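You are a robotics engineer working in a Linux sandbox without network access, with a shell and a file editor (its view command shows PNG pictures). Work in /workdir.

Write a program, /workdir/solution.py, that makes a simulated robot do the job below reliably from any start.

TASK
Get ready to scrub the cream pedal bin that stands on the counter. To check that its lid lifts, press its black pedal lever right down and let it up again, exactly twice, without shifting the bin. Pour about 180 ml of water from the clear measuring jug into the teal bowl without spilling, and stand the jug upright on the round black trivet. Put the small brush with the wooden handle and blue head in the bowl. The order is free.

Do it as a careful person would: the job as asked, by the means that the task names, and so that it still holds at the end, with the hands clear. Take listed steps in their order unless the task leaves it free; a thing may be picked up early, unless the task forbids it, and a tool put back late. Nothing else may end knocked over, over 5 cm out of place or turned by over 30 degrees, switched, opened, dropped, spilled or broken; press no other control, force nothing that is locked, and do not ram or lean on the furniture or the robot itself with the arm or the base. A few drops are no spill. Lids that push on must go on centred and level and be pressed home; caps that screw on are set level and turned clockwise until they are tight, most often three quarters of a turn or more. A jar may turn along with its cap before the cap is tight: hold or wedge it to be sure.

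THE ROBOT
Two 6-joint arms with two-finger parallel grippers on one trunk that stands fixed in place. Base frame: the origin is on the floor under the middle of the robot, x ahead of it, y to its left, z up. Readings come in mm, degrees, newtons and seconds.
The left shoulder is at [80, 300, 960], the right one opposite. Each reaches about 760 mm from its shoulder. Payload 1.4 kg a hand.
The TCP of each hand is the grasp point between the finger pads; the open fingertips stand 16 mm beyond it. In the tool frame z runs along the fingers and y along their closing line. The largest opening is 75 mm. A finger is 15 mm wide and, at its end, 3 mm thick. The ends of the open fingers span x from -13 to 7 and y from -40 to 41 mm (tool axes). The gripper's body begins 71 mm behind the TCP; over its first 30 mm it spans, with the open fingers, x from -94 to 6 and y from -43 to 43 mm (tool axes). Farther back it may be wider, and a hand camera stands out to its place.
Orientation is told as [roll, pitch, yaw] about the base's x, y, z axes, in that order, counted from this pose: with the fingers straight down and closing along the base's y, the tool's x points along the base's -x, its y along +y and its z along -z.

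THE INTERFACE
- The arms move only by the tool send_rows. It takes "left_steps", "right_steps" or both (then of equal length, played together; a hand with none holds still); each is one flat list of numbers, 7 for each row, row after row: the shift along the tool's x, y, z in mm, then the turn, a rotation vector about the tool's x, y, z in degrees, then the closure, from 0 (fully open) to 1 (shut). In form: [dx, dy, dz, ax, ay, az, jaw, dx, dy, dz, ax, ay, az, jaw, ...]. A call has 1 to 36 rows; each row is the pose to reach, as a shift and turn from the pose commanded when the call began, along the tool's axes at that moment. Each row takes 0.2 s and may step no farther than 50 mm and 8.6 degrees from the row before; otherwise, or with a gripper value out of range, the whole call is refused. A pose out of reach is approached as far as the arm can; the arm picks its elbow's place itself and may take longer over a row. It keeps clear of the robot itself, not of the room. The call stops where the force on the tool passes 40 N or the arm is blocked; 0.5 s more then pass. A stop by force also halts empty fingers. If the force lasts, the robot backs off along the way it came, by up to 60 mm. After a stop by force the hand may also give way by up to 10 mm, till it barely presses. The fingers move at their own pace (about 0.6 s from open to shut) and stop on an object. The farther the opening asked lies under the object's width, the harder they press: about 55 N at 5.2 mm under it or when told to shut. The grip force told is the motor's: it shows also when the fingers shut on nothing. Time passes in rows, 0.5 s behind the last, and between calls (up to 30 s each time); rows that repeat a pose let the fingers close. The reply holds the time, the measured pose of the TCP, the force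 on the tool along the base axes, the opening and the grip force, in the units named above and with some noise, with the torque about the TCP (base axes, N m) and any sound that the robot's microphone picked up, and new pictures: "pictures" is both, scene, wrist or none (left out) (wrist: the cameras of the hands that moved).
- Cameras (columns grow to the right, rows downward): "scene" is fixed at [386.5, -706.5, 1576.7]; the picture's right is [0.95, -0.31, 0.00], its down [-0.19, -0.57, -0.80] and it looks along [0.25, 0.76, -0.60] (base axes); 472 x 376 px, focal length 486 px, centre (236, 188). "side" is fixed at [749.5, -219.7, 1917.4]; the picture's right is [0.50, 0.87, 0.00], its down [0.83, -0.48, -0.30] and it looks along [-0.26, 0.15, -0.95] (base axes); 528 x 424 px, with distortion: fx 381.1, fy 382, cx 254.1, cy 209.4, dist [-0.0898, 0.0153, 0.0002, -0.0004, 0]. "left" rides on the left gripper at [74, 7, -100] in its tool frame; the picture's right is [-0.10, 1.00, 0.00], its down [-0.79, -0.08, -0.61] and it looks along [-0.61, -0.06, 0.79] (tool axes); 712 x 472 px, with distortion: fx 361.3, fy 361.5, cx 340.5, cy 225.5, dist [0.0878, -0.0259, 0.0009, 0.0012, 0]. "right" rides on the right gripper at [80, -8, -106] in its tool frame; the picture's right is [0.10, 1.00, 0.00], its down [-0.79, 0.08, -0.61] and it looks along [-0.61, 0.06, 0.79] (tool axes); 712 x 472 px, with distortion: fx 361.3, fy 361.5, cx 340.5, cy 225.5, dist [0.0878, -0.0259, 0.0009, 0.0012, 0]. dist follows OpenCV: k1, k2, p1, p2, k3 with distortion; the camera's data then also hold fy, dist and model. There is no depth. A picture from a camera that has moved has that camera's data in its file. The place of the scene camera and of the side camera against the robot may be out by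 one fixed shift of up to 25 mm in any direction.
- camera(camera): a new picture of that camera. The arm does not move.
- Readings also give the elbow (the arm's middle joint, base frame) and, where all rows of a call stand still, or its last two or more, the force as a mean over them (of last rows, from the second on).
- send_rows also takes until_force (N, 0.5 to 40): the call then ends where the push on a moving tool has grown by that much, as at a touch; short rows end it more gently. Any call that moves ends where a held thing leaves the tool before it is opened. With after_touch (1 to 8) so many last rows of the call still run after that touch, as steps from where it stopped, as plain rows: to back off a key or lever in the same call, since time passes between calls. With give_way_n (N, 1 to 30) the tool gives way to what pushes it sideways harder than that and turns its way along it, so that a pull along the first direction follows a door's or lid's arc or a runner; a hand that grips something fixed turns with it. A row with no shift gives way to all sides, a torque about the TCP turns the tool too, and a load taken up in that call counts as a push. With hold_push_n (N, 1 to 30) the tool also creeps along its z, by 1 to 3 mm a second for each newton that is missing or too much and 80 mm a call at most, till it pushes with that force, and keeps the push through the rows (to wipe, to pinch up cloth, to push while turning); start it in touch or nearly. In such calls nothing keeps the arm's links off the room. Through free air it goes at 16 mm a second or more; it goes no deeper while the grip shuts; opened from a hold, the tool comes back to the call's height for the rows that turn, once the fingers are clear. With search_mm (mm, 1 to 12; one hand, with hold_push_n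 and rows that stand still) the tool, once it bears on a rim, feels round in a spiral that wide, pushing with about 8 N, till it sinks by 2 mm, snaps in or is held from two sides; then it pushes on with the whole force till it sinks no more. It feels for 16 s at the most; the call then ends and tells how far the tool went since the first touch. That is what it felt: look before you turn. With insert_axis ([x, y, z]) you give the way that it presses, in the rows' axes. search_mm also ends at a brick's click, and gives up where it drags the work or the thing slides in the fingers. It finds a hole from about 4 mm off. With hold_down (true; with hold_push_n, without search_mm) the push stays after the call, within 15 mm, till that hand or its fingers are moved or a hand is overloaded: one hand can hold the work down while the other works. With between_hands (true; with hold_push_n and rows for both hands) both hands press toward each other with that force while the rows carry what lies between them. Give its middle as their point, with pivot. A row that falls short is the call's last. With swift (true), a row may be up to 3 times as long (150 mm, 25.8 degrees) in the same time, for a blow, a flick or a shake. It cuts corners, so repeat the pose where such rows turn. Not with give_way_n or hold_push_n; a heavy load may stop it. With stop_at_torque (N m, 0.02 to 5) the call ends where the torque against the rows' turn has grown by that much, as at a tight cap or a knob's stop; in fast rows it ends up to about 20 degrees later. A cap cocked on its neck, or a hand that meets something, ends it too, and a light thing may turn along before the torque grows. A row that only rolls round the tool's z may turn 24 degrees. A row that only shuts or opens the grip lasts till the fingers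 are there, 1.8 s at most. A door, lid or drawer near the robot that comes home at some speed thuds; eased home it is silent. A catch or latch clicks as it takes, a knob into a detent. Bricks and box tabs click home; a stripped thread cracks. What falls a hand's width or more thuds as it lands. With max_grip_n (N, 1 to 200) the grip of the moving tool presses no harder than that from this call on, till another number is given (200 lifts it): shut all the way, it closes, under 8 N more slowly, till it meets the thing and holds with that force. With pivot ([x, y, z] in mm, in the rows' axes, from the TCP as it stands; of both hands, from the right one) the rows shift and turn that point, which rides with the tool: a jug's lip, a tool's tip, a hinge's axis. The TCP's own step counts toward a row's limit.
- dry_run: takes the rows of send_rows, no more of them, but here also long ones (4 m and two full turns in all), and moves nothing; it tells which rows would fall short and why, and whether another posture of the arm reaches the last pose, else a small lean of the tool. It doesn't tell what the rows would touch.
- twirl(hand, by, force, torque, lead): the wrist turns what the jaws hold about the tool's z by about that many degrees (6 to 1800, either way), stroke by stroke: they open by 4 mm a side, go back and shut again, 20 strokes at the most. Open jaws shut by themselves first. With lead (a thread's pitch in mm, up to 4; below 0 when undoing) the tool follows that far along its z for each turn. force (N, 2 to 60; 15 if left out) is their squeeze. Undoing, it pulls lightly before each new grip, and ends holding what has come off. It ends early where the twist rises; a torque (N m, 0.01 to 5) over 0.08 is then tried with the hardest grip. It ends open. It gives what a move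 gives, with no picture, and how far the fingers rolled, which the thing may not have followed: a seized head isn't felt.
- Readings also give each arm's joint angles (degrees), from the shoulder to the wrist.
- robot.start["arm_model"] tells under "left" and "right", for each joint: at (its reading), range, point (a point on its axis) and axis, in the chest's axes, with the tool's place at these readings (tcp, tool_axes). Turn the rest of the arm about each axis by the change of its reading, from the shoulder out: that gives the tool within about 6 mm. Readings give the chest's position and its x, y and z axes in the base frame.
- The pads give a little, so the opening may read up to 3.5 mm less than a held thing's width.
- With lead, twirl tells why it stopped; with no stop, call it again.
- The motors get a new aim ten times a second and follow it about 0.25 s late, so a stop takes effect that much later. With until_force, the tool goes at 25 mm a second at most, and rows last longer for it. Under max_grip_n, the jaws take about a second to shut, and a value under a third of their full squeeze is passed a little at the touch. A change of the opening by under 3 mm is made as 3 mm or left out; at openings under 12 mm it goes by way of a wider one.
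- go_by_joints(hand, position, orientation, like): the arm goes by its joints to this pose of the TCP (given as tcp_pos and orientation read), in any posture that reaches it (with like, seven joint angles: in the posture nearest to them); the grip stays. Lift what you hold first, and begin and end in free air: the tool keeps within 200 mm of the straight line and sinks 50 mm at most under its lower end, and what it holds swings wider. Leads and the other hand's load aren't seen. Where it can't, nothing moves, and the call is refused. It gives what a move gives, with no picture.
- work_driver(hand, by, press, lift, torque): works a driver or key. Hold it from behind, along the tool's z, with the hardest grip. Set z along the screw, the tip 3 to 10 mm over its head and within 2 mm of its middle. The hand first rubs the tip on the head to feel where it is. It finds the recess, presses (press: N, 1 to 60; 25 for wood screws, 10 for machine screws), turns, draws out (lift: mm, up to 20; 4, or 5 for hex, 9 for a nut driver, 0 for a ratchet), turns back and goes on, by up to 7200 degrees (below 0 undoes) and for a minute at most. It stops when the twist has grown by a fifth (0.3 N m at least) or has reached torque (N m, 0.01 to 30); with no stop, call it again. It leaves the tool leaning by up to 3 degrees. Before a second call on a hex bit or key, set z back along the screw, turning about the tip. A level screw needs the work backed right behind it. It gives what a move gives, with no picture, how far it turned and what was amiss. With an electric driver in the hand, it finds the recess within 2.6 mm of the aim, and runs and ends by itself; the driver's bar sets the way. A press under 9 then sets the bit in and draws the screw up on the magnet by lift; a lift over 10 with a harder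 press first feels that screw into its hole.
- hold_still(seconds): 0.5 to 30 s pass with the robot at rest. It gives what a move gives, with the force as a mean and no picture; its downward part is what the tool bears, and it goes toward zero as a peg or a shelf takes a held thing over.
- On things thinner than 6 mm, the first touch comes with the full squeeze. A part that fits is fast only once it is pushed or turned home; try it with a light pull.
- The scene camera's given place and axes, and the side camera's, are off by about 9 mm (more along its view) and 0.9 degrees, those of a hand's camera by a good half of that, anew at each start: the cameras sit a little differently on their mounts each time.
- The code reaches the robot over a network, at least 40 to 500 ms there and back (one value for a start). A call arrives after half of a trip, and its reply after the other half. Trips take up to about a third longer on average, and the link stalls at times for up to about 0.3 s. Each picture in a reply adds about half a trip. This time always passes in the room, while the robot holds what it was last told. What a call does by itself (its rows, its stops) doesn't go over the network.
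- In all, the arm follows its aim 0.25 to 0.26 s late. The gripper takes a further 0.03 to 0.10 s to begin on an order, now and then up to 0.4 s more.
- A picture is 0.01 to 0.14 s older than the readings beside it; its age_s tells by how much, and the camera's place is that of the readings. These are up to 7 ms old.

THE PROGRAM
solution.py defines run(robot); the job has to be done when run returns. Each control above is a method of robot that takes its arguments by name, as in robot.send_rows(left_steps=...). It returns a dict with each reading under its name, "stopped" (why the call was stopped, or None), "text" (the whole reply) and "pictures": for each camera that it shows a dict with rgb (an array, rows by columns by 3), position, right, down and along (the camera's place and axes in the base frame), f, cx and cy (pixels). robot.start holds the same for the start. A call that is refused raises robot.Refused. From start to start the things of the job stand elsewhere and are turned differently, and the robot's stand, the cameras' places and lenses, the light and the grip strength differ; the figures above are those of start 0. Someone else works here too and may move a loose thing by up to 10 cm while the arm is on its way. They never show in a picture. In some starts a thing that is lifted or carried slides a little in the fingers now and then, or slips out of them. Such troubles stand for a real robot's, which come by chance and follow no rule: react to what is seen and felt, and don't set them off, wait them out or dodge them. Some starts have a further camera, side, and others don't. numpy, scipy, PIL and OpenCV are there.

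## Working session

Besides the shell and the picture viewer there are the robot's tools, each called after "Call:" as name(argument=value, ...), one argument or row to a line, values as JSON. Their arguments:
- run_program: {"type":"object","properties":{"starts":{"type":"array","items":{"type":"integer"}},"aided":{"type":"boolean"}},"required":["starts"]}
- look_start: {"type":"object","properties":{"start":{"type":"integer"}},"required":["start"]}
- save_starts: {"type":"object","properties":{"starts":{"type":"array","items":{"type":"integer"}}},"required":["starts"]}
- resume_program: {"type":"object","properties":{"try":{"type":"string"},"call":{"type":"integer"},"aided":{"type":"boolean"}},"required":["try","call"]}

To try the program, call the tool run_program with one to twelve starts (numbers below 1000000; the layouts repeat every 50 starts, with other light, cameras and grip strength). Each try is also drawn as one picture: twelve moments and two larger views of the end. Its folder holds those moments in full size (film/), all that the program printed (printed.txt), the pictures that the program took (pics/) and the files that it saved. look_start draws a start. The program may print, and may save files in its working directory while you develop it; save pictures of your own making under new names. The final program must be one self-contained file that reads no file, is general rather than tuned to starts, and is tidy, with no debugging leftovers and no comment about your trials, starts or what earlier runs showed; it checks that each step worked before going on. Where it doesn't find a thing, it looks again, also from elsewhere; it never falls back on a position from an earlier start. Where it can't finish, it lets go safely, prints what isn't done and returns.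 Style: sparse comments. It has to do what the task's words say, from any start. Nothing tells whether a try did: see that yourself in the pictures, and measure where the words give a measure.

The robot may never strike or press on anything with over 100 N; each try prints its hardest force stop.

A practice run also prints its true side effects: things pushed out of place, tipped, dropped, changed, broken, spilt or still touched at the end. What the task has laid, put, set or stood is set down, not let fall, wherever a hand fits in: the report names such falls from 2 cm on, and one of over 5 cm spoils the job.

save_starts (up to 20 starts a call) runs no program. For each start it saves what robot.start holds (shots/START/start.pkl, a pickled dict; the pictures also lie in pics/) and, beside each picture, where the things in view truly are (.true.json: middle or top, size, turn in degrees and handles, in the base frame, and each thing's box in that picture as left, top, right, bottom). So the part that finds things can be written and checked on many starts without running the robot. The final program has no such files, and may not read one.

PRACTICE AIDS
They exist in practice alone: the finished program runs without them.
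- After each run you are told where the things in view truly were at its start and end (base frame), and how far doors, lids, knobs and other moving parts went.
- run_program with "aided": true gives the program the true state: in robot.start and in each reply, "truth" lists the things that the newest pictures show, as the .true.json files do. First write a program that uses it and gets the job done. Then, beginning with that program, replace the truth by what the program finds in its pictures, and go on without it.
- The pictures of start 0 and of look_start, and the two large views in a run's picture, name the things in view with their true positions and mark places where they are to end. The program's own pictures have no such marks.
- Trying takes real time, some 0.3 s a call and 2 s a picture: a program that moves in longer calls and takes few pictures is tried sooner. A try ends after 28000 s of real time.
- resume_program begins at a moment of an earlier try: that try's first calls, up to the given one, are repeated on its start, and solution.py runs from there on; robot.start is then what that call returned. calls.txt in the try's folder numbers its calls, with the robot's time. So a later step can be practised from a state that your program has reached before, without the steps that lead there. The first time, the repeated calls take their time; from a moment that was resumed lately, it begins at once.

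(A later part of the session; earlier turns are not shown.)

Call:
run_program(
  starts=[30,31,32,33,34,35],
)

```text
start 30: the program ran to its end; ended at 460 s after 223 calls; force stops 0; side effects: pastry brush was let fall 4 cm into its place; picture: runs/045_start30/film.png
truly, at the start (base frame, mm): pedal middle [620.0, 200.0, 954.0], turned to -0.0 degrees (shut 0.0, open 6.0); measuring jug middle [780.0, -215.0, 987.0], turned -90.0 degrees; teal bowl middle [680.0, -20.0, 949.0], turned -90.0 degrees; trivet top [599.0, -243.0, 933.0], turned 88.0 degrees; pastry brush middle [600.0, -98.0, 921.0], turned 0.0 degrees; trivet middle [599.0, -243.0, 924.0], turned 88.0 degrees; front right burner knob middle [624.0, 570.0, 848.0], turned to 0.0 degrees (shut 0.0, open 190.0); mushroom gills middle [621.0, -574.0, 940.0], turned -90.0 degrees; mushroom gills middle [613.0, -584.0, 940.0], turned -90.0 degrees; mushroom gills middle [640.0, -571.0, 940.0], turned -90.0 degrees; mushroom gills middle [612.0, -606.0, 940.0], turned -90.0 degrees; mushroom gills middle [659.0, -574.0, 940.0], turned -90.0 degrees; portobello mushroom middle [640.0, -600.0, 933.0], turned -90.0 degrees; mushroom stem middle [640.0, -600.0, 951.0], turned -90.0 degrees; mushroom gills middle [616.0, -622.0, 940.0], turned -90.0 degrees; mushroom gills middle [667.0, -584.0, 940.0], turned -90.0 degrees
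truly, at the end (base frame, mm): pedal middle [620.0, 200.0, 954.0], turned to -0.0 degrees (shut 0.0, open 6.0); measuring jug middle [605.0, -264.0, 1005.0], turned -79.0 degrees; teal bowl middle [680.0, -19.0, 949.0], turned -87.0 degrees; trivet top [599.0, -243.0, 933.0], turned 88.0 degrees; pastry brush middle [628.0, -116.0, 930.0], turned -6.0 degrees; mushroom gills middle [613.0, -584.0, 940.0], turned -90.0 degrees; mushroom gills middle [612.0, -606.0, 940.0], turned -90.0 degrees; mushroom gills middle [621.0, -574.0, 940.0], turned -90.0 degrees; mushroom gills middle [616.0, -622.0, 940.0], turned -90.0 degrees; mushroom gills middle [640.0, -571.0, 940.0], turned -90.0 degrees; trivet middle [599.0, -243.0, 924.0], turned 88.0 degrees; mushroom stem middle [640.0, -600.0, 951.0], turned -90.0 degrees; portobello mushroom middle [640.0, -600.0, 933.0], turned -90.0 degrees; mushroom gills middle [628.0, -628.0, 940.0], turned -90.0 degrees; mushroom gills middle [659.0, -574.0, 940.0], turned -90.0 degrees
truly, parts that move: pedal turns from 0 (shut) to 6 (open) degrees: -0 at the start, -0 to 6.5 on the way, -0 at the end; front right burner knob turns from 0 (shut) to 190 (open) degrees: 0 at the start, 0 to 0 on the way, 0 at the end; left pot cupboard door turns from 0 (shut) to 108 (open) degrees: 0 at the start, 0 to 0 on the way, 0 at the end; pedal bin lid turns from 0 (shut) to 94 (open) degrees: -0 at the start, -0 to -0 on the way, -0 at the end; top kitchen unit drawer slides from 0 (shut) to 635 (open) mm: 0 at the start, 0 to 0 on the way, 0 at the end; second kitchen unit drawer slides from 0 (shut) to 635 (open) mm: 0 at the start, 0 to 0 on the way, 0 at the end
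The bowl holds about 180 ml.
Not done: putting the brush in the bowl (the bowl is out of reach)

start 31: the program ran to its end; ended at 435 s after 182 calls; force stops 0; side effects: none; picture: runs/045_start31/film.png
truly, at the start (base frame, mm): pedal middle [570.0, 250.0, 954.0], turned to -0.0 degrees (shut 0.0, open 6.0); measuring jug middle [732.0, -271.0, 987.0], turned -87.0 degrees; teal bowl middle [630.0, 30.0, 949.0], turned -90.0 degrees; trivet top [540.0, -290.0, 933.0], turned -102.0 degrees; pastry brush middle [550.0, -48.0, 921.0], turned 0.0 degrees; trivet middle [540.0, -290.0, 924.0], turned -102.0 degrees; pedal bin middle [720.0, 250.0, 1087.0], turned -90.0 degrees; mushroom gills middle [571.0, -524.0, 940.0], turned -90.0 degrees; mushroom gills middle [563.0, -534.0, 940.0], turned -90.0 degrees; mushroom gills middle [590.0, -521.0, 940.0], turned -90.0 degrees; mushroom gills middle [562.0, -556.0, 940.0], turned -90.0 degrees; front right burner knob middle [574.0, 620.0, 848.0], turned to 0.0 degrees (shut 0.0, open 190.0); mushroom gills middle [609.0, -524.0, 940.0], turned -90.0 degrees; mushroom gills middle [566.0, -572.0, 940.0], turned -90.0 degrees; portobello mushroom middle [590.0, -550.0, 933.0], turned -90.0 degrees; mushroom stem middle [590.0, -550.0, 951.0], turned -90.0 degrees
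truly, at the end (base frame, mm): pedal middle [570.0, 250.0, 954.0], turned to -0.0 degrees (shut 0.0, open 6.0); measuring jug middle [551.0, -306.0, 1005.0], turned -70.0 degrees; teal bowl middle [630.0, 30.0, 949.0], turned -90.0 degrees; trivet top [540.0, -290.0, 933.0], turned -102.0 degrees; pastry brush middle [592.0, 55.0, 977.0], turned -31.0 degrees; mushroom gills middle [563.0, -534.0, 940.0], turned -90.0 degrees; mushroom gills middle [562.0, -556.0, 940.0], turned -90.0 degrees; mushroom gills middle [571.0, -524.0, 940.0], turned -90.0 degrees; trivet middle [540.0, -290.0, 924.0], turned -102.0 degrees; mushroom gills middle [566.0, -572.0, 940.0], turned -90.0 degrees; mushroom gills middle [590.0, -521.0, 940.0], turned -90.0 degrees; mushroom stem middle [590.0, -550.0, 951.0], turned -90.0 degrees; mushroom gills middle [578.0, -578.0, 940.0], turned -90.0 degrees; portobello mushroom middle [590.0, -550.0, 933.0], turned -90.0 degrees; mushroom gills middle [609.0, -524.0, 940.0], turned -90.0 degrees; mushroom gills middle [602.0, -578.0, 940.0], turned -90.0 degrees
truly, parts that move: pedal turns from 0 (shut) to 6 (open) degrees: -0 at the start, -0 to 6.5 on the way, -0 at the end; front right burner knob turns from 0 (shut) to 190 (open) degrees: 0 at the start, 0 to 0 on the way, 0 at the end; pedal bin lid turns from 0 (shut) to 94 (open) degrees: -0 at the start, -0 to -0 on the way, -0 at the end; top kitchen unit drawer slides from 0 (shut) to 635 (open) mm: 0 at the start, 0 to 0 on the way, 0 at the end; second kitchen unit drawer slides from 0 (shut) to 635 (open) mm: 0 at the start, 0 to 0 on the way, 0 at the end
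The bowl holds about 186 ml.

start 32: the program ran to its end; ended at 372 s after 142 calls; force stops 0; side effects: none; picture: runs/045_start32/film.png
truly, at the start (base frame, mm): pedal middle [470.0, 250.0, 954.0], turned to -0.0 degrees (shut 0.0, open 6.0); measuring jug middle [630.0, -165.0, 987.0], turned -90.0 degrees; teal bowl middle [530.0, 30.0, 949.0], turned -90.0 degrees; trivet top [457.0, -216.0, 933.0], turned -95.0 degrees; pastry brush middle [450.0, -48.0, 921.0], turned 0.0 degrees; mushroom gills middle [463.0, -534.0, 940.0], turned -90.0 degrees; mushroom gills middle [471.0, -524.0, 940.0], turned -90.0 degrees; trivet middle [457.0, -216.0, 924.0], turned -95.0 degrees; mushroom gills middle [462.0, -556.0, 940.0], turned -90.0 degrees; mushroom gills middle [490.0, -521.0, 940.0], turned -90.0 degrees; mushroom gills middle [466.0, -572.0, 940.0], turned -90.0 degrees; mushroom gills middle [509.0, -524.0, 940.0], turned -90.0 degrees; portobello mushroom middle [490.0, -550.0, 933.0], turned -90.0 degrees; mushroom stem middle [490.0, -550.0, 951.0], turned -90.0 degrees; mushroom gills middle [478.0, -578.0, 940.0], turned -90.0 degrees; mushroom gills middle [517.0, -534.0, 940.0], turned -90.0 degrees
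truly, at the end (base frame, mm): pedal middle [470.0, 250.0, 954.0], turned to -0.0 degrees (shut 0.0, open 6.0); measuring jug middle [472.0, -228.0, 1005.0], turned -62.0 degrees; teal bowl middle [530.0, 30.0, 949.0], turned -90.0 degrees; trivet top [457.0, -216.0, 933.0], turned -95.0 degrees; pastry brush middle [491.0, 53.0, 977.0], turned -30.0 degrees; mushroom gills middle [463.0, -534.0, 940.0], turned -90.0 degrees; mushroom gills middle [462.0, -556.0, 940.0], turned -90.0 degrees; mushroom gills middle [471.0, -524.0, 940.0], turned -90.0 degrees; mushroom gills middle [466.0, -572.0, 940.0], turned -90.0 degrees; mushroom gills middle [490.0, -521.0, 940.0], turned -90.0 degrees; mushroom stem middle [490.0, -550.0, 951.0], turned -90.0 degrees; portobello mushroom middle [490.0, -550.0, 933.0], turned -90.0 degrees; mushroom gills middle [478.0, -578.0, 940.0], turned -90.0 degrees; mushroom gills middle [509.0, -524.0, 940.0], turned -90.0 degrees; mushroom gills middle [502.0, -578.0, 940.0], turned -90.0 degrees; mushroom gills middle [517.0, -534.0, 940.0], turned -90.0 degrees
truly, parts that move: pedal turns from 0 (shut) to 6 (open) degrees: -0 at the start, -0 to 6.5 on the way, -0 at the end; pedal bin lid turns from 0 (shut) to 94 (open) degrees: -0 at the start, -0 to -0 on the way, -0 at the end; front right burner knob turns from 0 (shut) to 190 (open) degrees: 0 at the start, 0 to 0 on the way, 0 at the end; top kitchen unit drawer slides from 0 (shut) to 635 (open) mm: 0 at the start, 0 to 0 on the way, 0 at the end; second kitchen unit drawer slides from 0 (shut) to 635 (open) mm: 0 at the start, 0 to 0 on the way, 0 at the end
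The bowl holds about 181 ml.

start 33: the program crashed; ended at 610 s after 227 calls; force stops 0; side effects: water jug tipped; spilled 33 ml or g; water jug was dropped, not set down; something was spilt; picture: runs/045_start33/film.png
truly, at the start (base frame, mm): pedal middle [520.0, 300.0, 954.0], turned to -0.0 degrees (shut 0.0, open 6.0); measuring jug middle [696.0, -131.0, 987.0], turned 87.0 degrees; teal bowl middle [580.0, 80.0, 949.0], turned -90.0 degrees; trivet top [511.0, -261.0, 933.0], turned -1.0 degrees; pastry brush middle [500.0, 2.0, 921.0], turned 0.0 degrees; trivet middle [511.0, -261.0, 924.0], turned -1.0 degrees; mushroom gills middle [513.0, -484.0, 940.0], turned -90.0 degrees; mushroom gills middle [521.0, -474.0, 940.0], turned -90.0 degrees; mushroom gills middle [512.0, -506.0, 940.0], turned -90.0 degrees; mushroom gills middle [540.0, -471.0, 940.0], turned -90.0 degrees; mushroom gills middle [516.0, -522.0, 940.0], turned -90.0 degrees; mushroom gills middle [559.0, -474.0, 940.0], turned -90.0 degrees; portobello mushroom middle [540.0, -500.0, 933.0], turned -90.0 degrees; mushroom stem middle [540.0, -500.0, 951.0], turned -90.0 degrees; mushroom gills middle [528.0, -528.0, 940.0], turned -90.0 degrees; mushroom gills middle [567.0, -484.0, 940.0], turned -90.0 degrees
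truly, at the end (base frame, mm): pedal middle [520.0, 300.0, 954.0], turned to -0.0 degrees (shut 0.0, open 6.0); measuring jug middle [276.0, 199.0, 48.0], turned -80.0 degrees; teal bowl middle [580.0, 80.0, 949.0], turned -90.0 degrees; trivet top [511.0, -261.0, 933.0], turned -1.0 degrees; pastry brush middle [500.0, 3.0, 921.0], turned 0.0 degrees; trivet middle [511.0, -261.0, 924.0], turned -1.0 degrees; mushroom gills middle [559.0, -474.0, 940.0], turned -90.0 degrees; mushroom gills middle [540.0, -471.0, 940.0], turned -90.0 degrees; mushroom gills middle [567.0, -484.0, 940.0], turned -90.0 degrees; mushroom gills middle [521.0, -474.0, 940.0], turned -90.0 degrees; mushroom stem middle [540.0, -500.0, 951.0], turned -90.0 degrees; mushroom gills middle [568.0, -506.0, 940.0], turned -90.0 degrees; mushroom gills middle [513.0, -484.0, 940.0], turned -90.0 degrees; portobello mushroom middle [540.0, -500.0, 933.0], turned -90.0 degrees; mushroom gills middle [564.0, -522.0, 940.0], turned -90.0 degrees; mushroom gills middle [512.0, -506.0, 940.0], turned -90.0 degrees
truly, parts that move: pedal turns from 0 (shut) to 6 (open) degrees: -0 at the start, -0 to 6.5 on the way, -0 at the end; pedal bin lid turns from 0 (shut) to 94 (open) degrees: -0 at the start, -0 to -0 on the way, -0 at the end; top kitchen unit drawer slides from 0 (shut) to 635 (open) mm: 0 at the start, 0 to 0 on the way, 0 at the end; second kitchen unit drawer slides from 0 (shut) to 635 (open) mm: 0 at the start, 0 to 0 on the way, 0 at the end
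Traceback (most recent call last):
  File "solution.py", line 1652, in run
    job.attempt(job.stand_jug, "standing the jug on the trivet")
    ~~~~~~~~~~~^^^^^^^^^^^^^^^^^^^^^^^^^^^^^^^^^^^^^^^^^^^^^^^^^
  File "solution.py", line 1638, in attempt
    step()
    ~~~~^^
  File "solution.py", line 1514, in stand_jug
    arm = self.holder(jug) or self.take_jug()
                              ~~~~~~~~~~~~~^^
  File "solution.py", line 1434, in take_jug
    self.find(jug)
    ~~~~~~~~~^^^^^
  File "solution.py", line 1258, in find
    leaning = thing.search(views[-4:], WORKTOP[norm(WORKTOP - around[:2, 3], axis=1) < 70], True)
  File "solution.py", line 567, in search
    for start in peaks(body_fit, np.array([(*place, *rest) for place in places for rest in rests]), 3, 25):
                 ~~~~~^^^^^^^^^^^^^^^^^^^^^^^^^^^^^^^^^^^^^^^^^^^^^^^^^^^^^^^^^^^^^^^^^^^^^^^^^^^^^^^^^^^^
  File "solution.py", line 140, in peaks
    scores = np.concatenate([score(part) for part in np.array_split(guesses, len(guesses) // 500 + 1)])
                             ~~~~~^^^^^^
  File "solution.py", line 562, in body_fit
    return self.evidence(views, resting(x), 3.0, False).mean(-1) - 0.002 * norm(x[:, 3:], axis=1)
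                                ~~~~~~~^^^
  File "solution.py", line 559, in resting
    return pose(x[..., :3] + middle, vec(x[..., 3], x[..., 4], 0)) @ pose(-middle)
                ~~~~~~~~~~~^~~~~~~~
ValueError: operands could not be broadcast together with shapes (0,) (3,)

start 34: the program ran to its end; ended at 373 s after 155 calls; force stops 0; side effects: none; picture: runs/045_start34/film.png
truly, at the start (base frame, mm): pedal middle [520.0, 200.0, 954.0], turned to -0.0 degrees (shut 0.0, open 6.0); measuring jug middle [680.0, -215.0, 987.0], turned -90.0 degrees; teal bowl middle [580.0, -20.0, 949.0], turned -90.0 degrees; trivet top [501.0, -220.0, 933.0], turned 1.0 degrees; pastry brush middle [500.0, -98.0, 921.0], turned 0.0 degrees; trivet middle [501.0, -220.0, 924.0], turned 1.0 degrees; front right burner knob middle [524.0, 570.0, 848.0], turned to 0.0 degrees (shut 0.0, open 190.0); mushroom gills middle [521.0, -574.0, 940.0], turned -90.0 degrees; mushroom gills middle [513.0, -584.0, 940.0], turned -90.0 degrees; mushroom gills middle [540.0, -571.0, 940.0], turned -90.0 degrees; mushroom gills middle [512.0, -606.0, 940.0], turned -90.0 degrees; mushroom gills middle [559.0, -574.0, 940.0], turned -90.0 degrees; portobello mushroom middle [540.0, -600.0, 933.0], turned -90.0 degrees; mushroom stem middle [540.0, -600.0, 951.0], turned -90.0 degrees; mushroom gills middle [516.0, -622.0, 940.0], turned -90.0 degrees; pedal bin middle [670.0, 200.0, 1087.0], turned -90.0 degrees
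truly, at the end (base frame, mm): pedal middle [520.0, 200.0, 954.0], turned to -0.0 degrees (shut 0.0, open 6.0); measuring jug middle [509.0, -238.0, 1005.0], turned -92.0 degrees; teal bowl middle [580.0, -20.0, 949.0], turned -90.0 degrees; trivet top [501.0, -220.0, 933.0], turned 1.0 degrees; pastry brush middle [541.0, 3.0, 976.0], turned -31.0 degrees; mushroom gills middle [513.0, -584.0, 940.0], turned -90.0 degrees; mushroom gills middle [521.0, -574.0, 940.0], turned -90.0 degrees; mushroom gills middle [512.0, -606.0, 940.0], turned -90.0 degrees; mushroom gills middle [540.0, -571.0, 940.0], turned -90.0 degrees; mushroom gills middle [516.0, -622.0, 940.0], turned -90.0 degrees; mushroom stem middle [540.0, -600.0, 951.0], turned -90.0 degrees; portobello mushroom middle [540.0, -600.0, 933.0], turned -90.0 degrees; mushroom gills middle [559.0, -574.0, 940.0], turned -90.0 degrees; mushroom gills middle [528.0, -628.0, 940.0], turned -90.0 degrees; front right burner knob middle [524.0, 570.0, 848.0], turned to 0.0 degrees (shut 0.0, open 190.0); trivet middle [501.0, -220.0, 924.0], turned 1.0 degrees
truly, parts that move: pedal turns from 0 (shut) to 6 (open) degrees: -0 at the start, -0 to 6.5 on the way, -0 at the end; front right burner knob turns from 0 (shut) to 190 (open) degrees: 0 at the start, 0 to 0 on the way, 0 at the end; left pot cupboard door turns from 0 (shut) to 108 (open) degrees: 0 at the start, 0 to 0 on the way, 0 at the end; pedal bin lid turns from 0 (shut) to 94 (open) degrees: -0 at the start, -0 to -0 on the way, -0 at the end; top kitchen unit drawer slides from 0 (shut) to 635 (open) mm: 0 at the start, 0 to 0 on the way, 0 at the end; second kitchen unit drawer slides from 0 (shut) to 635 (open) mm: 0 at the start, 0 to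 0 on the way, 0 at the end; back right burner knob turns from 0 (shut) to 190 (open) degrees: 0 at the start, 0 to 0 on the way, 0 at the end
The bowl holds about 178 ml.

start 35: the program ran to its end; ended at 422 s after 192 calls; force stops 0; side effects: none; picture: runs/045_start35/film.png
truly, at the start (base frame, mm): pedal middle [520.0, 200.0, 954.0], turned to -0.0 degrees (shut 0.0, open 6.0); measuring jug middle [683.0, -246.0, 987.0], turned -83.0 degrees; teal bowl middle [580.0, -20.0, 949.0], turned -90.0 degrees; trivet top [499.0, -286.0, 933.0], turned -85.0 degrees; pastry brush middle [500.0, -98.0, 921.0], turned 0.0 degrees; trivet middle [499.0, -286.0, 924.0], turned -85.0 degrees; front right burner knob middle [524.0, 570.0, 848.0], turned to 0.0 degrees (shut 0.0, open 190.0); mushroom gills middle [521.0, -574.0, 940.0], turned -90.0 degrees; mushroom gills middle [513.0, -584.0, 940.0], turned -90.0 degrees; mushroom gills middle [540.0, -571.0, 940.0], turned -90.0 degrees; mushroom gills middle [512.0, -606.0, 940.0], turned -90.0 degrees; mushroom gills middle [559.0, -574.0, 940.0], turned -90.0 degrees; portobello mushroom middle [540.0, -600.0, 933.0], turned -90.0 degrees; mushroom stem middle [540.0, -600.0, 951.0], turned -90.0 degrees; mushroom gills middle [516.0, -622.0, 940.0], turned -90.0 degrees; mushroom gills middle [567.0, -584.0, 940.0], turned -90.0 degrees
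truly, at the end (base frame, mm): pedal middle [520.0, 200.0, 954.0], turned to -0.0 degrees (shut 0.0, open 6.0); measuring jug middle [514.0, -300.0, 1005.0], turned -60.0 degrees; teal bowl middle [580.0, -20.0, 949.0], turned -90.0 degrees; trivet top [499.0, -286.0, 933.0], turned -85.0 degrees; pastry brush middle [541.0, -44.0, 977.0], turned 30.0 degrees; mushroom gills middle [513.0, -584.0, 940.0], turned -90.0 degrees; mushroom gills middle [521.0, -574.0, 940.0], turned -90.0 degrees; trivet middle [499.0, -286.0, 924.0], turned -85.0 degrees; mushroom gills middle [512.0, -606.0, 940.0], turned -90.0 degrees; mushroom gills middle [540.0, -571.0, 940.0], turned -90.0 degrees; mushroom gills middle [516.0, -622.0, 940.0], turned -90.0 degrees; mushroom stem middle [540.0, -600.0, 951.0], turned -90.0 degrees; mushroom gills middle [559.0, -574.0, 940.0], turned -90.0 degrees; portobello mushroom middle [540.0, -600.0, 933.0], turned -90.0 degrees; mushroom gills middle [528.0, -628.0, 940.0], turned -90.0 degrees; mushroom gills middle [567.0, -584.0, 940.0], turned -90.0 degrees
truly, parts that move: pedal turns from 0 (shut) to 6 (open) degrees: -0 at the start, -0 to 6.5 on the way, -0 at the end; front right burner knob turns from 0 (shut) to 190 (open) degrees: 0 at the start, 0 to 0 on the way, 0 at the end; left pot cupboard door turns from 0 (shut) to 108 (open) degrees: 0 at the start, 0 to 0 on the way, 0 at the end; pedal bin lid turns from 0 (shut) to 94 (open) degrees: -0 at the start, -0 to -0 on the way, -0 at the end; top kitchen unit drawer slides from 0 (shut) to 635 (open) mm: 0 at the start, 0 to 0 on the way, 0 at the end; second kitchen unit drawer slides from 0 (shut) to 635 (open) mm: 0 at the start, 0 to 0 on the way, 0 at the end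; back right burner knob turns from 0 (shut) to 190 (open) degrees: 0 at the start, 0 to 0 on the way, 0 at the end
The bowl holds about 176 ml.
```

View /workdir/runs/045_start33/film.png

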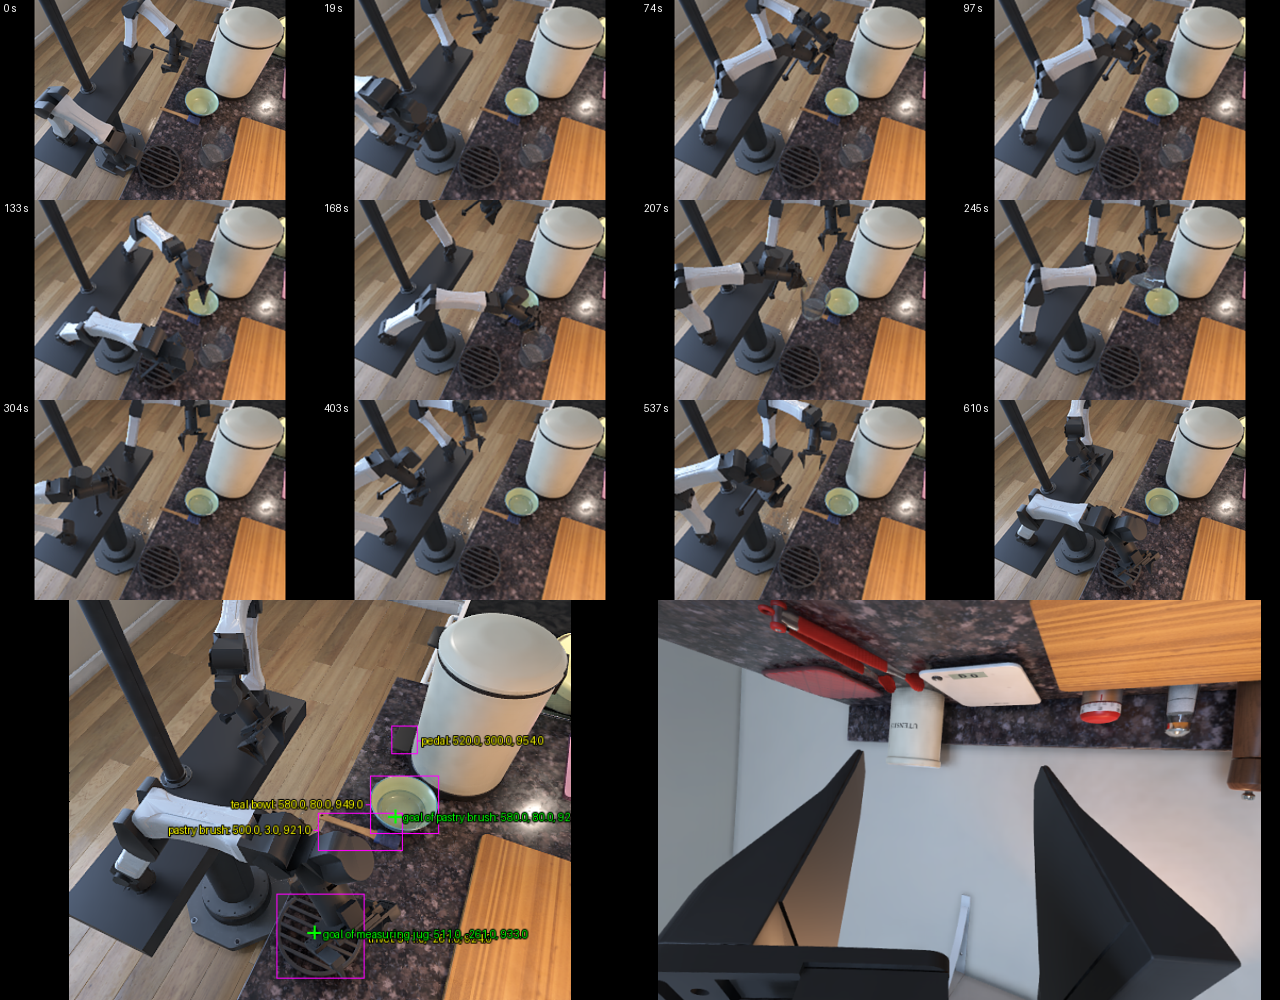

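View /workdir/runs/045_start30/film.png

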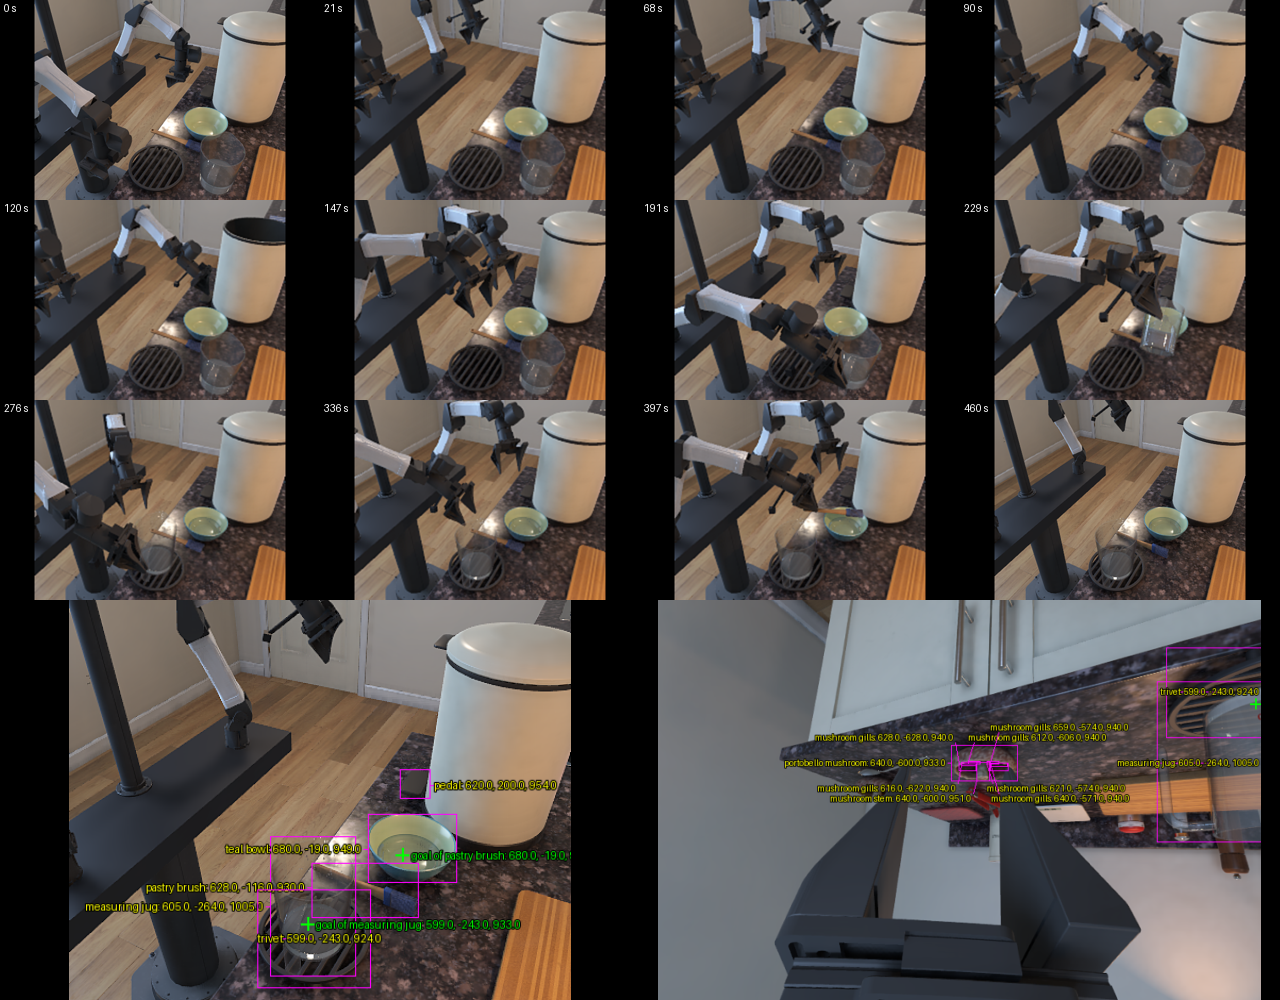

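```bash
cd /workdir; cut -c1-170 runs/045_start33/calls.txt | sed -n '60,230p' | awk '{print}' | grep -v go_by_joints | head -80
```

```text
60 160.8 s send_rows
61 160.9 s camera
62 163.9 s send_rows
63 166.1 s send_rows
64 167.9 s send_rows
65 170.1 s send_rows
76 178.1 s camera
77 184.7 s send_rows
78 184.8 s camera
124 222.8 s camera
131 229.9 s camera
150 245.6 s camera
156 252.2 s camera
175 271.9 s hold_still
176 274.5 s send_rows
177 278.6 s hold_still
178 282.6 s hold_still
179 287.5 s send_rows
180 292.1 s send_rows
181 296.4 s send_rows
183 298.6 s send_rows
184 300.0 s send_rows
185 303.8 s send_rows
186 307.3 s send_rows
187 307.4 s camera
188 310.9 s send_rows
189 311.0 s camera
190 330.5 s send_rows
191 330.6 s camera
192 334.4 s send_rows
193 334.4 s camera
194 370.1 s send_rows
195 370.1 s camera
196 373.3 s send_rows
197 373.3 s camera
198 403.3 s send_rows
199 403.4 s camera
200 406.5 s send_rows
201 406.6 s camera
202 439.2 s send_rows
203 439.3 s camera
204 442.3 s send_rows
205 442.4 s camera
206 473.8 s send_rows
207 475.3 s send_rows
208 477.3 s send_rows
209 477.4 s camera
210 480.6 s send_rows
211 480.7 s camera
212 497.9 s send_rows
213 498.0 s camera
214 502.0 s send_rows
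215 502.1 s camera
216 536.9 s send_rows
217 537.0 s camera
218 540.0 s send_rows
219 540.1 s camera
220 569.8 s send_rows
221 569.9 s camera
222 572.7 s send_rows
223 572.8 s camera
224 606.6 s send_rows
225 606.7 s camera
226 609.7 s send_rows
227 609.8 s camera
```

```bash
cd /workdir; cp solution.py dev/final_045.py; cat dev/spy.py; cat dev/dump.py; cat dev/build.sh; cat dev/replay.py; cat dev/logs.py; cat dev/lib.py; ls runs/045_start33 runs/045_start33/pics | head -80
```

```text
# ---- dev only
import pickle, time, traceback
VIEWS = []; LOG = []; TAG = ['']
NAMES = {'jug': 'measuring jug', 'bowl': 'teal bowl', 'brush': 'pastry brush', 'trivet': 'trivet', 'bin': 'pedal bin'}
def true_of(name):
    for x in (LOG[-1][2].get('truth') or []) if LOG else []:
        if x['name'] == NAMES[name] and 'centre' in x:
            c, yaw = np.array(x['centre']), x['yaw']
            if name == 'jug' and x['tilt'] < 10: yaw = wrap(yaw + 180); c = c + vec(16.5 * cos(yaw), 16.5 * sin(yaw), -72)
            if name == 'brush': c = c + 74 * vec(cos(yaw) * cos(x['tilt']), sin(yaw) * cos(x['tilt']), -sin(x['tilt'])) - 5.5 * Z
            return 'TRUE<%.0f %.0f %.0f y%.0f t%.0f>' % (*c, yaw, x['tilt'])
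    return ''
def note(*a):
    if a[0] == 'STEP': TAG[0] = a[1].split()[0]
    t = true_of(a[1]) if len(a) > 1 and isinstance(a[1], str) and a[1] in NAMES and a[0] not in ('look_at', 'water') else ''
    with open('notes.txt', 'a') as f: print('%d/%d' % (len(LOG), len(VIEWS) - 1), *map(fmt, a), t, file=f)
def pedal(arm):
    return [x.get('now') for x in LOG[-1][2].get('truth') or [] if x['name'] == 'pedal']
_picture = Arm.picture
def _pic(self):
    v = _picture(self); v.tag = TAG[0]; v.n = len(LOG); v.truth = LOG[-1][2].get('truth'); v.hold = self.hold; v.mount = self.mount; VIEWS.append(v); return v
Arm.picture = _pic
_play = Arm.play
def _pl(self, way, push=0.0):
    try: _play(self, way, push)
    finally: LOG[-1][1].update(hand=self.hand, aim=self.aim, q=self.q, trim=self.trim, sense=self.sense, base=self.base, held=self.held and self.held.name, hold=self.hold)
Arm.play = _pl
class Spy:
    def __init__(s, robot): s.r = robot; s.start = robot.start; s.Refused = robot.Refused
    def __getattr__(s, n):
        def f(**kw):
            r = getattr(s.r, n)(**kw); LOG.append((n, {k: v for k, v in kw.items() if 'steps' not in k}, {k: v for k, v in r.items() if k != 'pictures'}))
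            if r.get('sound'): note('SOUND', r['sound'])
            if r.get('stopped'): note('STOPPED', r['stopped'])
            return r
        return f
_run = run
def run(robot):
    t = time.process_time()
    try: _run(Spy(robot))
    finally:
        pickle.dump(([dict({k: x for k, x in v.__dict__.items() if k not in ('arm', 'blurred', 'edges', 'features', 'free', 'tints', 'redness')}, hand=v.arm.hand, free=v.free > 0) for v in VIEWS], LOG), open('views.pkl', 'wb'))
        note('cpu', round(time.process_time() - t), 'time', LOG[-1][2].get('t'))
"""Try the bin's pedal twice, pour 180 ml into the bowl, stand the jug on the trivet
and lay the brush in the bowl.

Lengths are in mm and angles in degrees; poses are 4x4 matrices in the base frame.
"""
from contextlib import suppress
from functools import cached_property

import cv2
import numpy as np
from numpy.linalg import inv, norm
from scipy.spatial.distance import cdist
from scipy.spatial.transform import Rotation

COUNTER = 915.0
POUR_ML = 180.0
X, Y, Z = np.eye(3)


class Trouble(Exception):
    """A step has not worked."""


# ---------------------------------------------------------------- geometry

def sin(degrees):
    return np.sin(np.radians(degrees))


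def cos(degrees):
    return np.cos(np.radians(degrees))


def heading(v):
    return np.degrees(np.arctan2(v[..., 1], v[..., 0]))


def wrap(degrees):
    return (degrees + 180) % 360 - 180


def unit(v):
    return v / (norm(v, axis=-1, keepdims=True) + 1e-9)


def vec(*parts):
    return np.stack(np.broadcast_arrays(*parts), -1).astype(float)


def grid(*axes):
    return vec(*np.meshgrid(*axes, indexing="ij")).reshape(-1, len(axes))


def pose(shift=(0, 0, 0), turn=(0, 0, 0)):
    """Poses from shifts and rotation vectors."""
    shift, turn = np.broadcast_arrays(np.asarray(shift, float), np.radians(turn))
    T = np.zeros(shift.shape[:-1] + (4, 4))
    T[..., :3, :3] = Rotation.from_rotvec(turn.reshape(-1, 3).copy()).as_matrix().reshape(shift.shape + (3,))
    T[..., :3, 3] = shift
    T[..., 3, 3] = 1
    return T


def turn_of(T):
    return Rotation.from_matrix(T[..., :3, :3]).as_rotvec(degrees=True)


def tilt_of(T):
    return np.degrees(np.arccos(np.clip(T[..., 2, 2], -1, 1)))


def turned(axis, degrees):
    return pose(turn=np.multiply.outer(degrees, axis))


def standing(x, y, yaw=0.0, z=COUNTER):
    return pose(vec(x, y, z), vec(0, 0, yaw))


def carry(T, points):
    """Points given in the frames T, in the frame that T is given in."""
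    points = np.asarray(points, float)
    if points.ndim == 1:
        return T[..., :3, :3] @ points + T[..., :3, 3]
    return points @ np.swapaxes(T[..., :3, :3], -1, -2) + T[..., None, :3, 3]


def tool(place, yaw, lean, roll=0.0):
    """A hand whose fingers lean from straight down toward the heading yaw."""
    return pose(place, vec(0, 0, yaw)) @ turned(Y, 180.0 - lean) @ turned(Z, roll)


def between(A, B, mm, degrees):
    """Even steps from A, which is left out, to B."""
    shift, turn = B[:3, 3] - A[:3, 3], turn_of(inv(A) @ B)
    count = int(max(1, np.ceil(norm(shift) / mm), np.ceil(norm(turn) / degrees)))
    share = np.arange(1, count + 1)[:, None] / count
    return pose(share * shift) @ A @ pose(turn=share * turn)


def through(poses, mm, degrees):
    return np.concatenate([between(A, B, mm, degrees) for A, B in zip(poses, poses[1:])])


def robust_fit(residuals, x, sigma, scales):
    """Least squares that shuts out ever smaller outliers, with a prior around zero."""
    for scale in scales:
        r = residuals(x)
        J = np.array([residuals(x + 1e-3 * step) - r for step in np.eye(len(x))]).T / 1e-3
        JW = J.T / (1 + (r / scale) ** 2) ** 2 / scale
        x = x - np.linalg.solve(JW @ J + np.diag(sigma ** -2.0), JW @ r + x / sigma ** 2)
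    return x


def climb(score, x, spread, rounds=14, count=120):
    """The best parameters near x and their score; score takes many sets at once."""
    random = np.random.default_rng(0)
    best = mean = np.array(x, float)
    cover = np.diag(np.square(spread, dtype=float))
    for _ in range(rounds):
        trials = np.vstack([best, mean, random.multivariate_normal(mean, cover, count)])
        scores = score(trials)
        elite = trials[np.argsort(-scores)[:count // 8]]
        cover = 0.3 * cover + 0.7 * (elite - mean).T @ (elite - mean) / len(elite)
        best, mean = elite[0], elite.mean(0)
    return best, scores.max()


def peaks(score, trials, count, apart):
    """The best of the trials, no two of them nearer than apart in all parameters."""
    scores = np.concatenate([score(part) for part in np.array_split(trials, len(trials) // 500 + 1)])
    found = []
    while len(found) < count and np.isfinite(scores).any():
        found.append(trials[scores.argmax()])
        scores[(abs(trials - found[-1]) < apart).all(1)] = -np.inf
    return found


# -------------------------------------------------------------- kinematics

BASES = {"left": vec(60, 300, 960), "right": vec(60, -300, 960)}
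SHOULDER, UPPER_ARM, FOREARM, WRIST = 20.0, 264.0, 252.2, 74.0
TCP = vec(43.8, 0, 166.4)
CHAIN = ((0 * Z, Z), (SHOULDER * X, Y), (UPPER_ARM * Z, Y), (FOREARM * Z, Y), (WRIST * Z, -X), (0 * Z, Z))
LOWEST = vec(-100, -70, 18, -74, -88, -118)
HIGHEST = vec(100, 118, 158, 101, 88, 118)
STIFFNESS = vec(80, 80, 80, 10, 10, 10) * 1000 * np.pi / 180  # N mm per degree
FRICTION = vec(0.15, 0.45, 0.35, 0.25, 0.1, 0.2)  # degrees by which a joint trails its command


def links(base, q):
    """The frames of the six joints and of the tool."""
    T, frames = pose(base), []
    for (shift, axis), angle in zip(CHAIN, np.moveaxis(q, -1, 0)):
        T = T @ pose(shift, np.multiply.outer(angle, axis))
        frames.append(T)
    return frames + [T @ pose(TCP)]


def forward(base, q):
    return links(base, q)[-1]


def inverse(base, T):
    """Joint angles for tool poses; beyond reach the elbow's angle is zero."""
    x, z = T[..., :3, 0], T[..., :3, 2]
    wrist = carry(T, -TCP) - base
    swing = heading(wrist)
    out, across = vec(cos(swing), sin(swing), 0), vec(-sin(swing), cos(swing), 0)
    pitch = heading(vec(z[..., 2], (z * out).sum(-1))) % 360
    side = np.degrees(np.arcsin(np.clip((z * across).sum(-1), -1, 1)))
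    hinge = cos(pitch)[..., None] * out - sin(pitch)[..., None] * Z
    roll = heading(vec((hinge * x).sum(-1), (np.cross(hinge, x) * z).sum(-1)))
    span = vec(wrist[..., 2] - WRIST * cos(pitch), (wrist * out).sum(-1) - WRIST * sin(pitch) - SHOULDER)
    bend = ((span ** 2).sum(-1) - UPPER_ARM ** 2 - FOREARM ** 2) / (2 * UPPER_ARM * FOREARM)
    elbow = np.degrees(np.arccos(np.clip(bend, -1, 1)))
    shoulder = heading(span) - heading(vec(UPPER_ARM + FOREARM * cos(elbow), FOREARM * sin(elbow)))
    return vec(swing, shoulder, elbow, pitch - shoulder - elbow, side, roll)


def joint_room(q):
    return np.minimum(q - LOWEST, HIGHEST - q).min(-1)


def give(base, q, load):
    """How far the soft joints yield; load tells a force and where it acts from the tool's pose."""
    *joints, T = links(base, q)
    force, at = load(T)
    levers = [np.cross(J[..., :3, :3] @ axis, at - J[..., :3, 3]) for J, (_, axis) in zip(joints, CHAIN)]
    return vec(*((lever * force).sum(-1) for lever in levers)) / STIFFNESS


def droop(q):
    """What the hand's own weight adds to the joints' angles, unseen by the motors."""
    return vec(0, 1.7, -1.4, 0.9, 0.3, 0) * give(0 * Z, q, lambda T: (-Z, carry(T, (-44, 0, -110))))


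def read_pose(reply, hand):
    turn = Rotation.from_euler("xyz", reply[hand + "_orientation"], degrees=True).as_rotvec(degrees=True)
    return pose(reply[hand + "_tcp_pos"], turn) @ turned(Y, 180.0)


def run(robot):
    r = robot.send_rows(right_steps=[0, 0, 0, 0, 0, 0, 1])
    A = read_pose(r, "right")
    d = vec(cos(-30), sin(-30), 0)
    lip = vec(530, 30, 1050) - 25 * d
    B = pose(-140 * d + 10 * Z) @ A
    lip = lip - 140 * d
    P = list(between(A, B, 12, 3)) + [pose(lip) @ turned(np.cross(Z, d), a) @ pose(-lip) @ B for a in range(2, 66, 2)]
    P += P[-1:] * 25
    sent = A
    for part in np.array_split(np.array(P), 2):
        s = inv(sent) @ part
        r = robot.send_rows(right_steps=np.c_[s[:, :3, 3], turn_of(s), np.ones(len(s))].ravel().tolist())
        sent = part[-1]
cd /workdir/dev; cat parts/*.py $1 fmt.py spy.py > ../solution.py; python -c "import sys; sys.path.insert(0,'..'); sys.dont_write_bytecode=True; import solution"
import sys, pickle, glob, json, resource, time, re, os
import numpy as np, cv2
sys.dont_write_bytecode=True
run=sys.argv[1]; n=int(run.split('start')[1])
lp=f'/tmp/{run}.log.pkl'
if not os.path.exists(lp):
    pickle.dump(pickle.load(open(f'/workdir/runs/{run}/views.pkl','rb'))[1],open(lp,'wb')); os.execv(sys.executable,[sys.executable]+sys.argv)
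L=pickle.load(open(lp,'rb'))
P=[p for p in sorted(glob.glob(f'/workdir/runs/{run}/pics/*.png')) if '/000_' not in p]
G={}
exec(open('/workdir/dev/fmt.py').read(),G)
last=[0]
def note(*a):
    m=resource.getrusage(0).ru_maxrss//1024
    if m>last[0]+10: print(a[:2] if isinstance(a[1],str) else a[0], m,'MB'); last[0]=m
    if a[0] in('TROUBLE','SLID'): print(a)
G['note']=lambda *a: note(*a,''); G['pedal']=lambda a:0
for f in sorted(glob.glob(sys.argv[2] if len(sys.argv)>2 else '/workdir/dev/parts/*.py')): exec(compile(open(f).read(),f,'exec'),G)
class R:
    class Refused(Exception): pass
    start=pickle.load(open(f'/workdir/shots/{n}/start.pkl','rb')); i=0
    def __getattr__(s,name):
        def f(**kw):
            if name=='camera':
                while L[s.i][0]!='camera': s.i+=1
            elif s.i>=len(L) or L[s.i][0]=='camera': return next(l[2] for l in L[s.i-1::-1] if l[0]!='camera')
            c,k,r=L[s.i]; s.i+=1
            if name=='camera':
                p=P.pop(0); d=json.load(open(p[:-3]+'json')); d['rgb']=cv2.imread(p)[...,::-1]; r=dict(r,pictures={kw['camera']:d})
            return r
        return f
note('start','')
r=R()
try: G['run'](r)
finally: print('calls',r.i,'of',len(L),'cpu',round(time.process_time()),'peak',resource.getrusage(0).ru_maxrss//1024)
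import pickle,glob,os,sys
def log(run):
    lp=f'/tmp/{run}.log.pkl'
    if not os.path.exists(lp): pickle.dump(pickle.load(open(f'/workdir/runs/{run}/views.pkl','rb'))[1],open(lp,'wb'))
    return pickle.load(open(lp,'rb'))
def runs(*pre): return [os.path.basename(os.path.dirname(p)) for a in pre for p in sorted(glob.glob(f'/workdir/runs/{a}*/views.pkl'))]
import glob,pickle,sys,time
for _f in sorted(glob.glob('/workdir/dev/parts/*.py')): exec(compile(open(_f).read(),_f,'exec'))
from mont import mont
exec(open('/workdir/dev/fmt.py').read())
QUIET=[False]
def note(*a):
    if not QUIET[0]: print(*map(fmt,a))
np.set_printoptions(precision=1,suppress=True,linewidth=200)
def load(run,tags=None):
    out=[]
    for tag,r,c in pickle.load(open(f'/workdir/runs/{run}/log.pkl','rb')):
        if 'left_tcp_pos' in r: last=r
        for n,p in r['pictures'].items():
            if n in('left','right') and (tags is None or tag in tags) and tag!='start':
                v=View(p); v.hand=n; v.tag=tag; v.truth={x['name']:x for x in r.get('truth',[]) if 'centre' in x}; out.append(v)
                v.joints=inverse(BASES[n],read_pose(last,n)); v.mount=inv(read_pose(last,n))@v.T; v.width=last[n+'_width']
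    return out
def hide_hand(v):
    for s in(1,-1): v.hide((FINGER+v.width/2*Y)*vec(1,s,1),v.mount)
    v.hide(PALM,v.mount)
def cal(n):
    V=load(f'004_start{n}',['move']); C=pickle.load(open(f'/workdir/dev/cal_004_start{n}.pkl','rb'))[1]; M=pickle.load(open('/workdir/dev/ties.pkl','rb'))[n][3]
    for v,c,m in zip(V,C,M): v.T=c; v.mount=m; hide_hand(v)
    return V
def start_truth(n):
    import json
    t={}
    for c in('scene','side'):
        for x in json.load(open(f'/workdir/shots/{n%50}/pics/000_{c}.true.json'))['things']:
            t[x['name']]=dict(x,centre=x.get('centre',x.get('top')))
    j=t['measuring jug']; az=wrap(j['yaw']+180)
    return dict(jug=np.r_[np.array(j['centre'][:2])+16.5*vec(cos(az),sin(az)),az],bowl=np.array(t['teal bowl']['centre'][:2]),trivet=np.r_[t['trivet']['centre'][:2],t['trivet']['yaw']],brush=np.r_[t['pastry brush']['centre'][:2],t['pastry brush']['yaw']],bin=np.array(t['pedal']['centre'][:2])+[150,0])
def rect(v,P):
    uv=np.clip(v.project(P),-9,9999).astype(np.float32); return cv2.remap(v.rgb[...,::-1].copy(),uv[...,0],uv[...,1],cv2.INTER_CUBIC)
def dots(im,uv,col=(0,255,255),k=1):
    for u in np.clip(((uv.reshape(-1,2)+.5)*k-.5),-5000,5000): cv2.circle(im,(int(u[0]*16),int(u[1]*16)),12,col,-1,cv2.LINE_AA,4)
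def crop(v,pts,w=620,h=410,draw=True,pad=12,gamma=0.75,extra=None):
    uv=v.project(pts.reshape(-1,3)); lo=np.clip(uv.min(0)-pad,0,[690,450]); hi=np.clip(uv.max(0)+pad,lo+20,[711,471]); k=min(w/(hi-lo)[0],h/(hi-lo)[1]); c=(lo+hi)/2
    A=np.array([[-k,0,w/2+k*c[0]],[0,-k,h/2+k*c[1]]]); im=cv2.warpAffine((255*(v.rgb[...,::-1]/255)**gamma).astype(np.uint8),A,(w,h),flags=cv2.INTER_CUBIC)
    if draw: dots(im,uv@A[:,:2].T+A[:,2])
    if extra is not None: dots(im,v.project(extra.reshape(-1,3))@A[:,:2].T+A[:,2],(0,0,255))
    return im
def plane(v,o,a,b,ra,rb,k=4,tick=10,gamma=.75):
    A,B=np.meshgrid(np.arange(*ra,1/k),np.arange(rb[1],rb[0],-1/k)); im=rect(v,o+A[...,None]*a+B[...,None]*b); im=(255*(im/255)**gamma).astype(np.uint8)
    for x in range(ra[0],ra[1],tick):
        for y in range(rb[0],rb[1],tick): cv2.circle(im,(int((x-ra[0])*k),int((rb[1]-y)*k)),2 if x%50==0 and y%50==0 else 1,(0,0,255) if x==0 or y==0 else (0,255,255),-1)
    return im
def save(ims,cols=3,w=620,h=410,name='a'): cv2.imwrite(f'/workdir/view/{name}.png',mont(ims,cols,w,h))
def views(run):
    D,L=pickle.load(open(f'/workdir/runs/{run}/views.pkl','rb')); out=[]
    for d in D:
        v=View.__new__(View); v.__dict__.update(d); v.free=v.free.astype(np.uint8); out.append(v)
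    return out,L
View.shows=lambda s,p:sample(s.free,s.project(p))
runs/045_start33:
calls.txt
film
film.png
pics
printed.txt
solution.py

runs/045_start33/pics:
000_left.json
000_left.png
000_right.json
000_right.png
000_scene.json
000_scene.png
000_side.json
000_side.png
005_left.json
005_left.png
007_left.json
007_left.png
010_left.json
010_left.png
012_left.json
012_left.png
014_left.json
014_left.png
018_right.json
018_right.png
020_right.json
020_right.png
023_right.json
023_right.png
025_right.json
025_right.png
027_right.json
027_right.png
032_left.json
032_left.png
034_right.json
034_right.png
038_left.json
038_left.png
040_left.json
040_left.png
057_right.json
057_right.png
060_right.json
060_right.png
062_right.json
062_right.png
065_left.json
065_left.png
072_right.json
072_right.png
077_right.json
077_right.png
094_right.json
094_right.png
096_left.json
096_left.png
146_right.json
146_right.png
153_left.json
153_left.png
174_right.json
174_right.png
180_left.json
180_left.png
215_right.json
215_right.png
217_left.json
217_left.png
220_right.json
220_right.png
222_left.json
222_left.png
225_left.json
225_left.png
227_right.json
```

```bash
cd /workdir; cat > solution.py <<'E'
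def run(robot):
    s = robot.start
    print({k: s[k] for k in s if k.startswith('right') and 'force' not in k or k in ('stopped', 'sound', 't')})
    print([(x['name'], x.get('centre'), x.get('yaw'), x.get('tilt')) for x in s.get('truth') or [] if 'jug' in x['name'] or 'brush' in x['name']])
E
```

```text
(no output)
```

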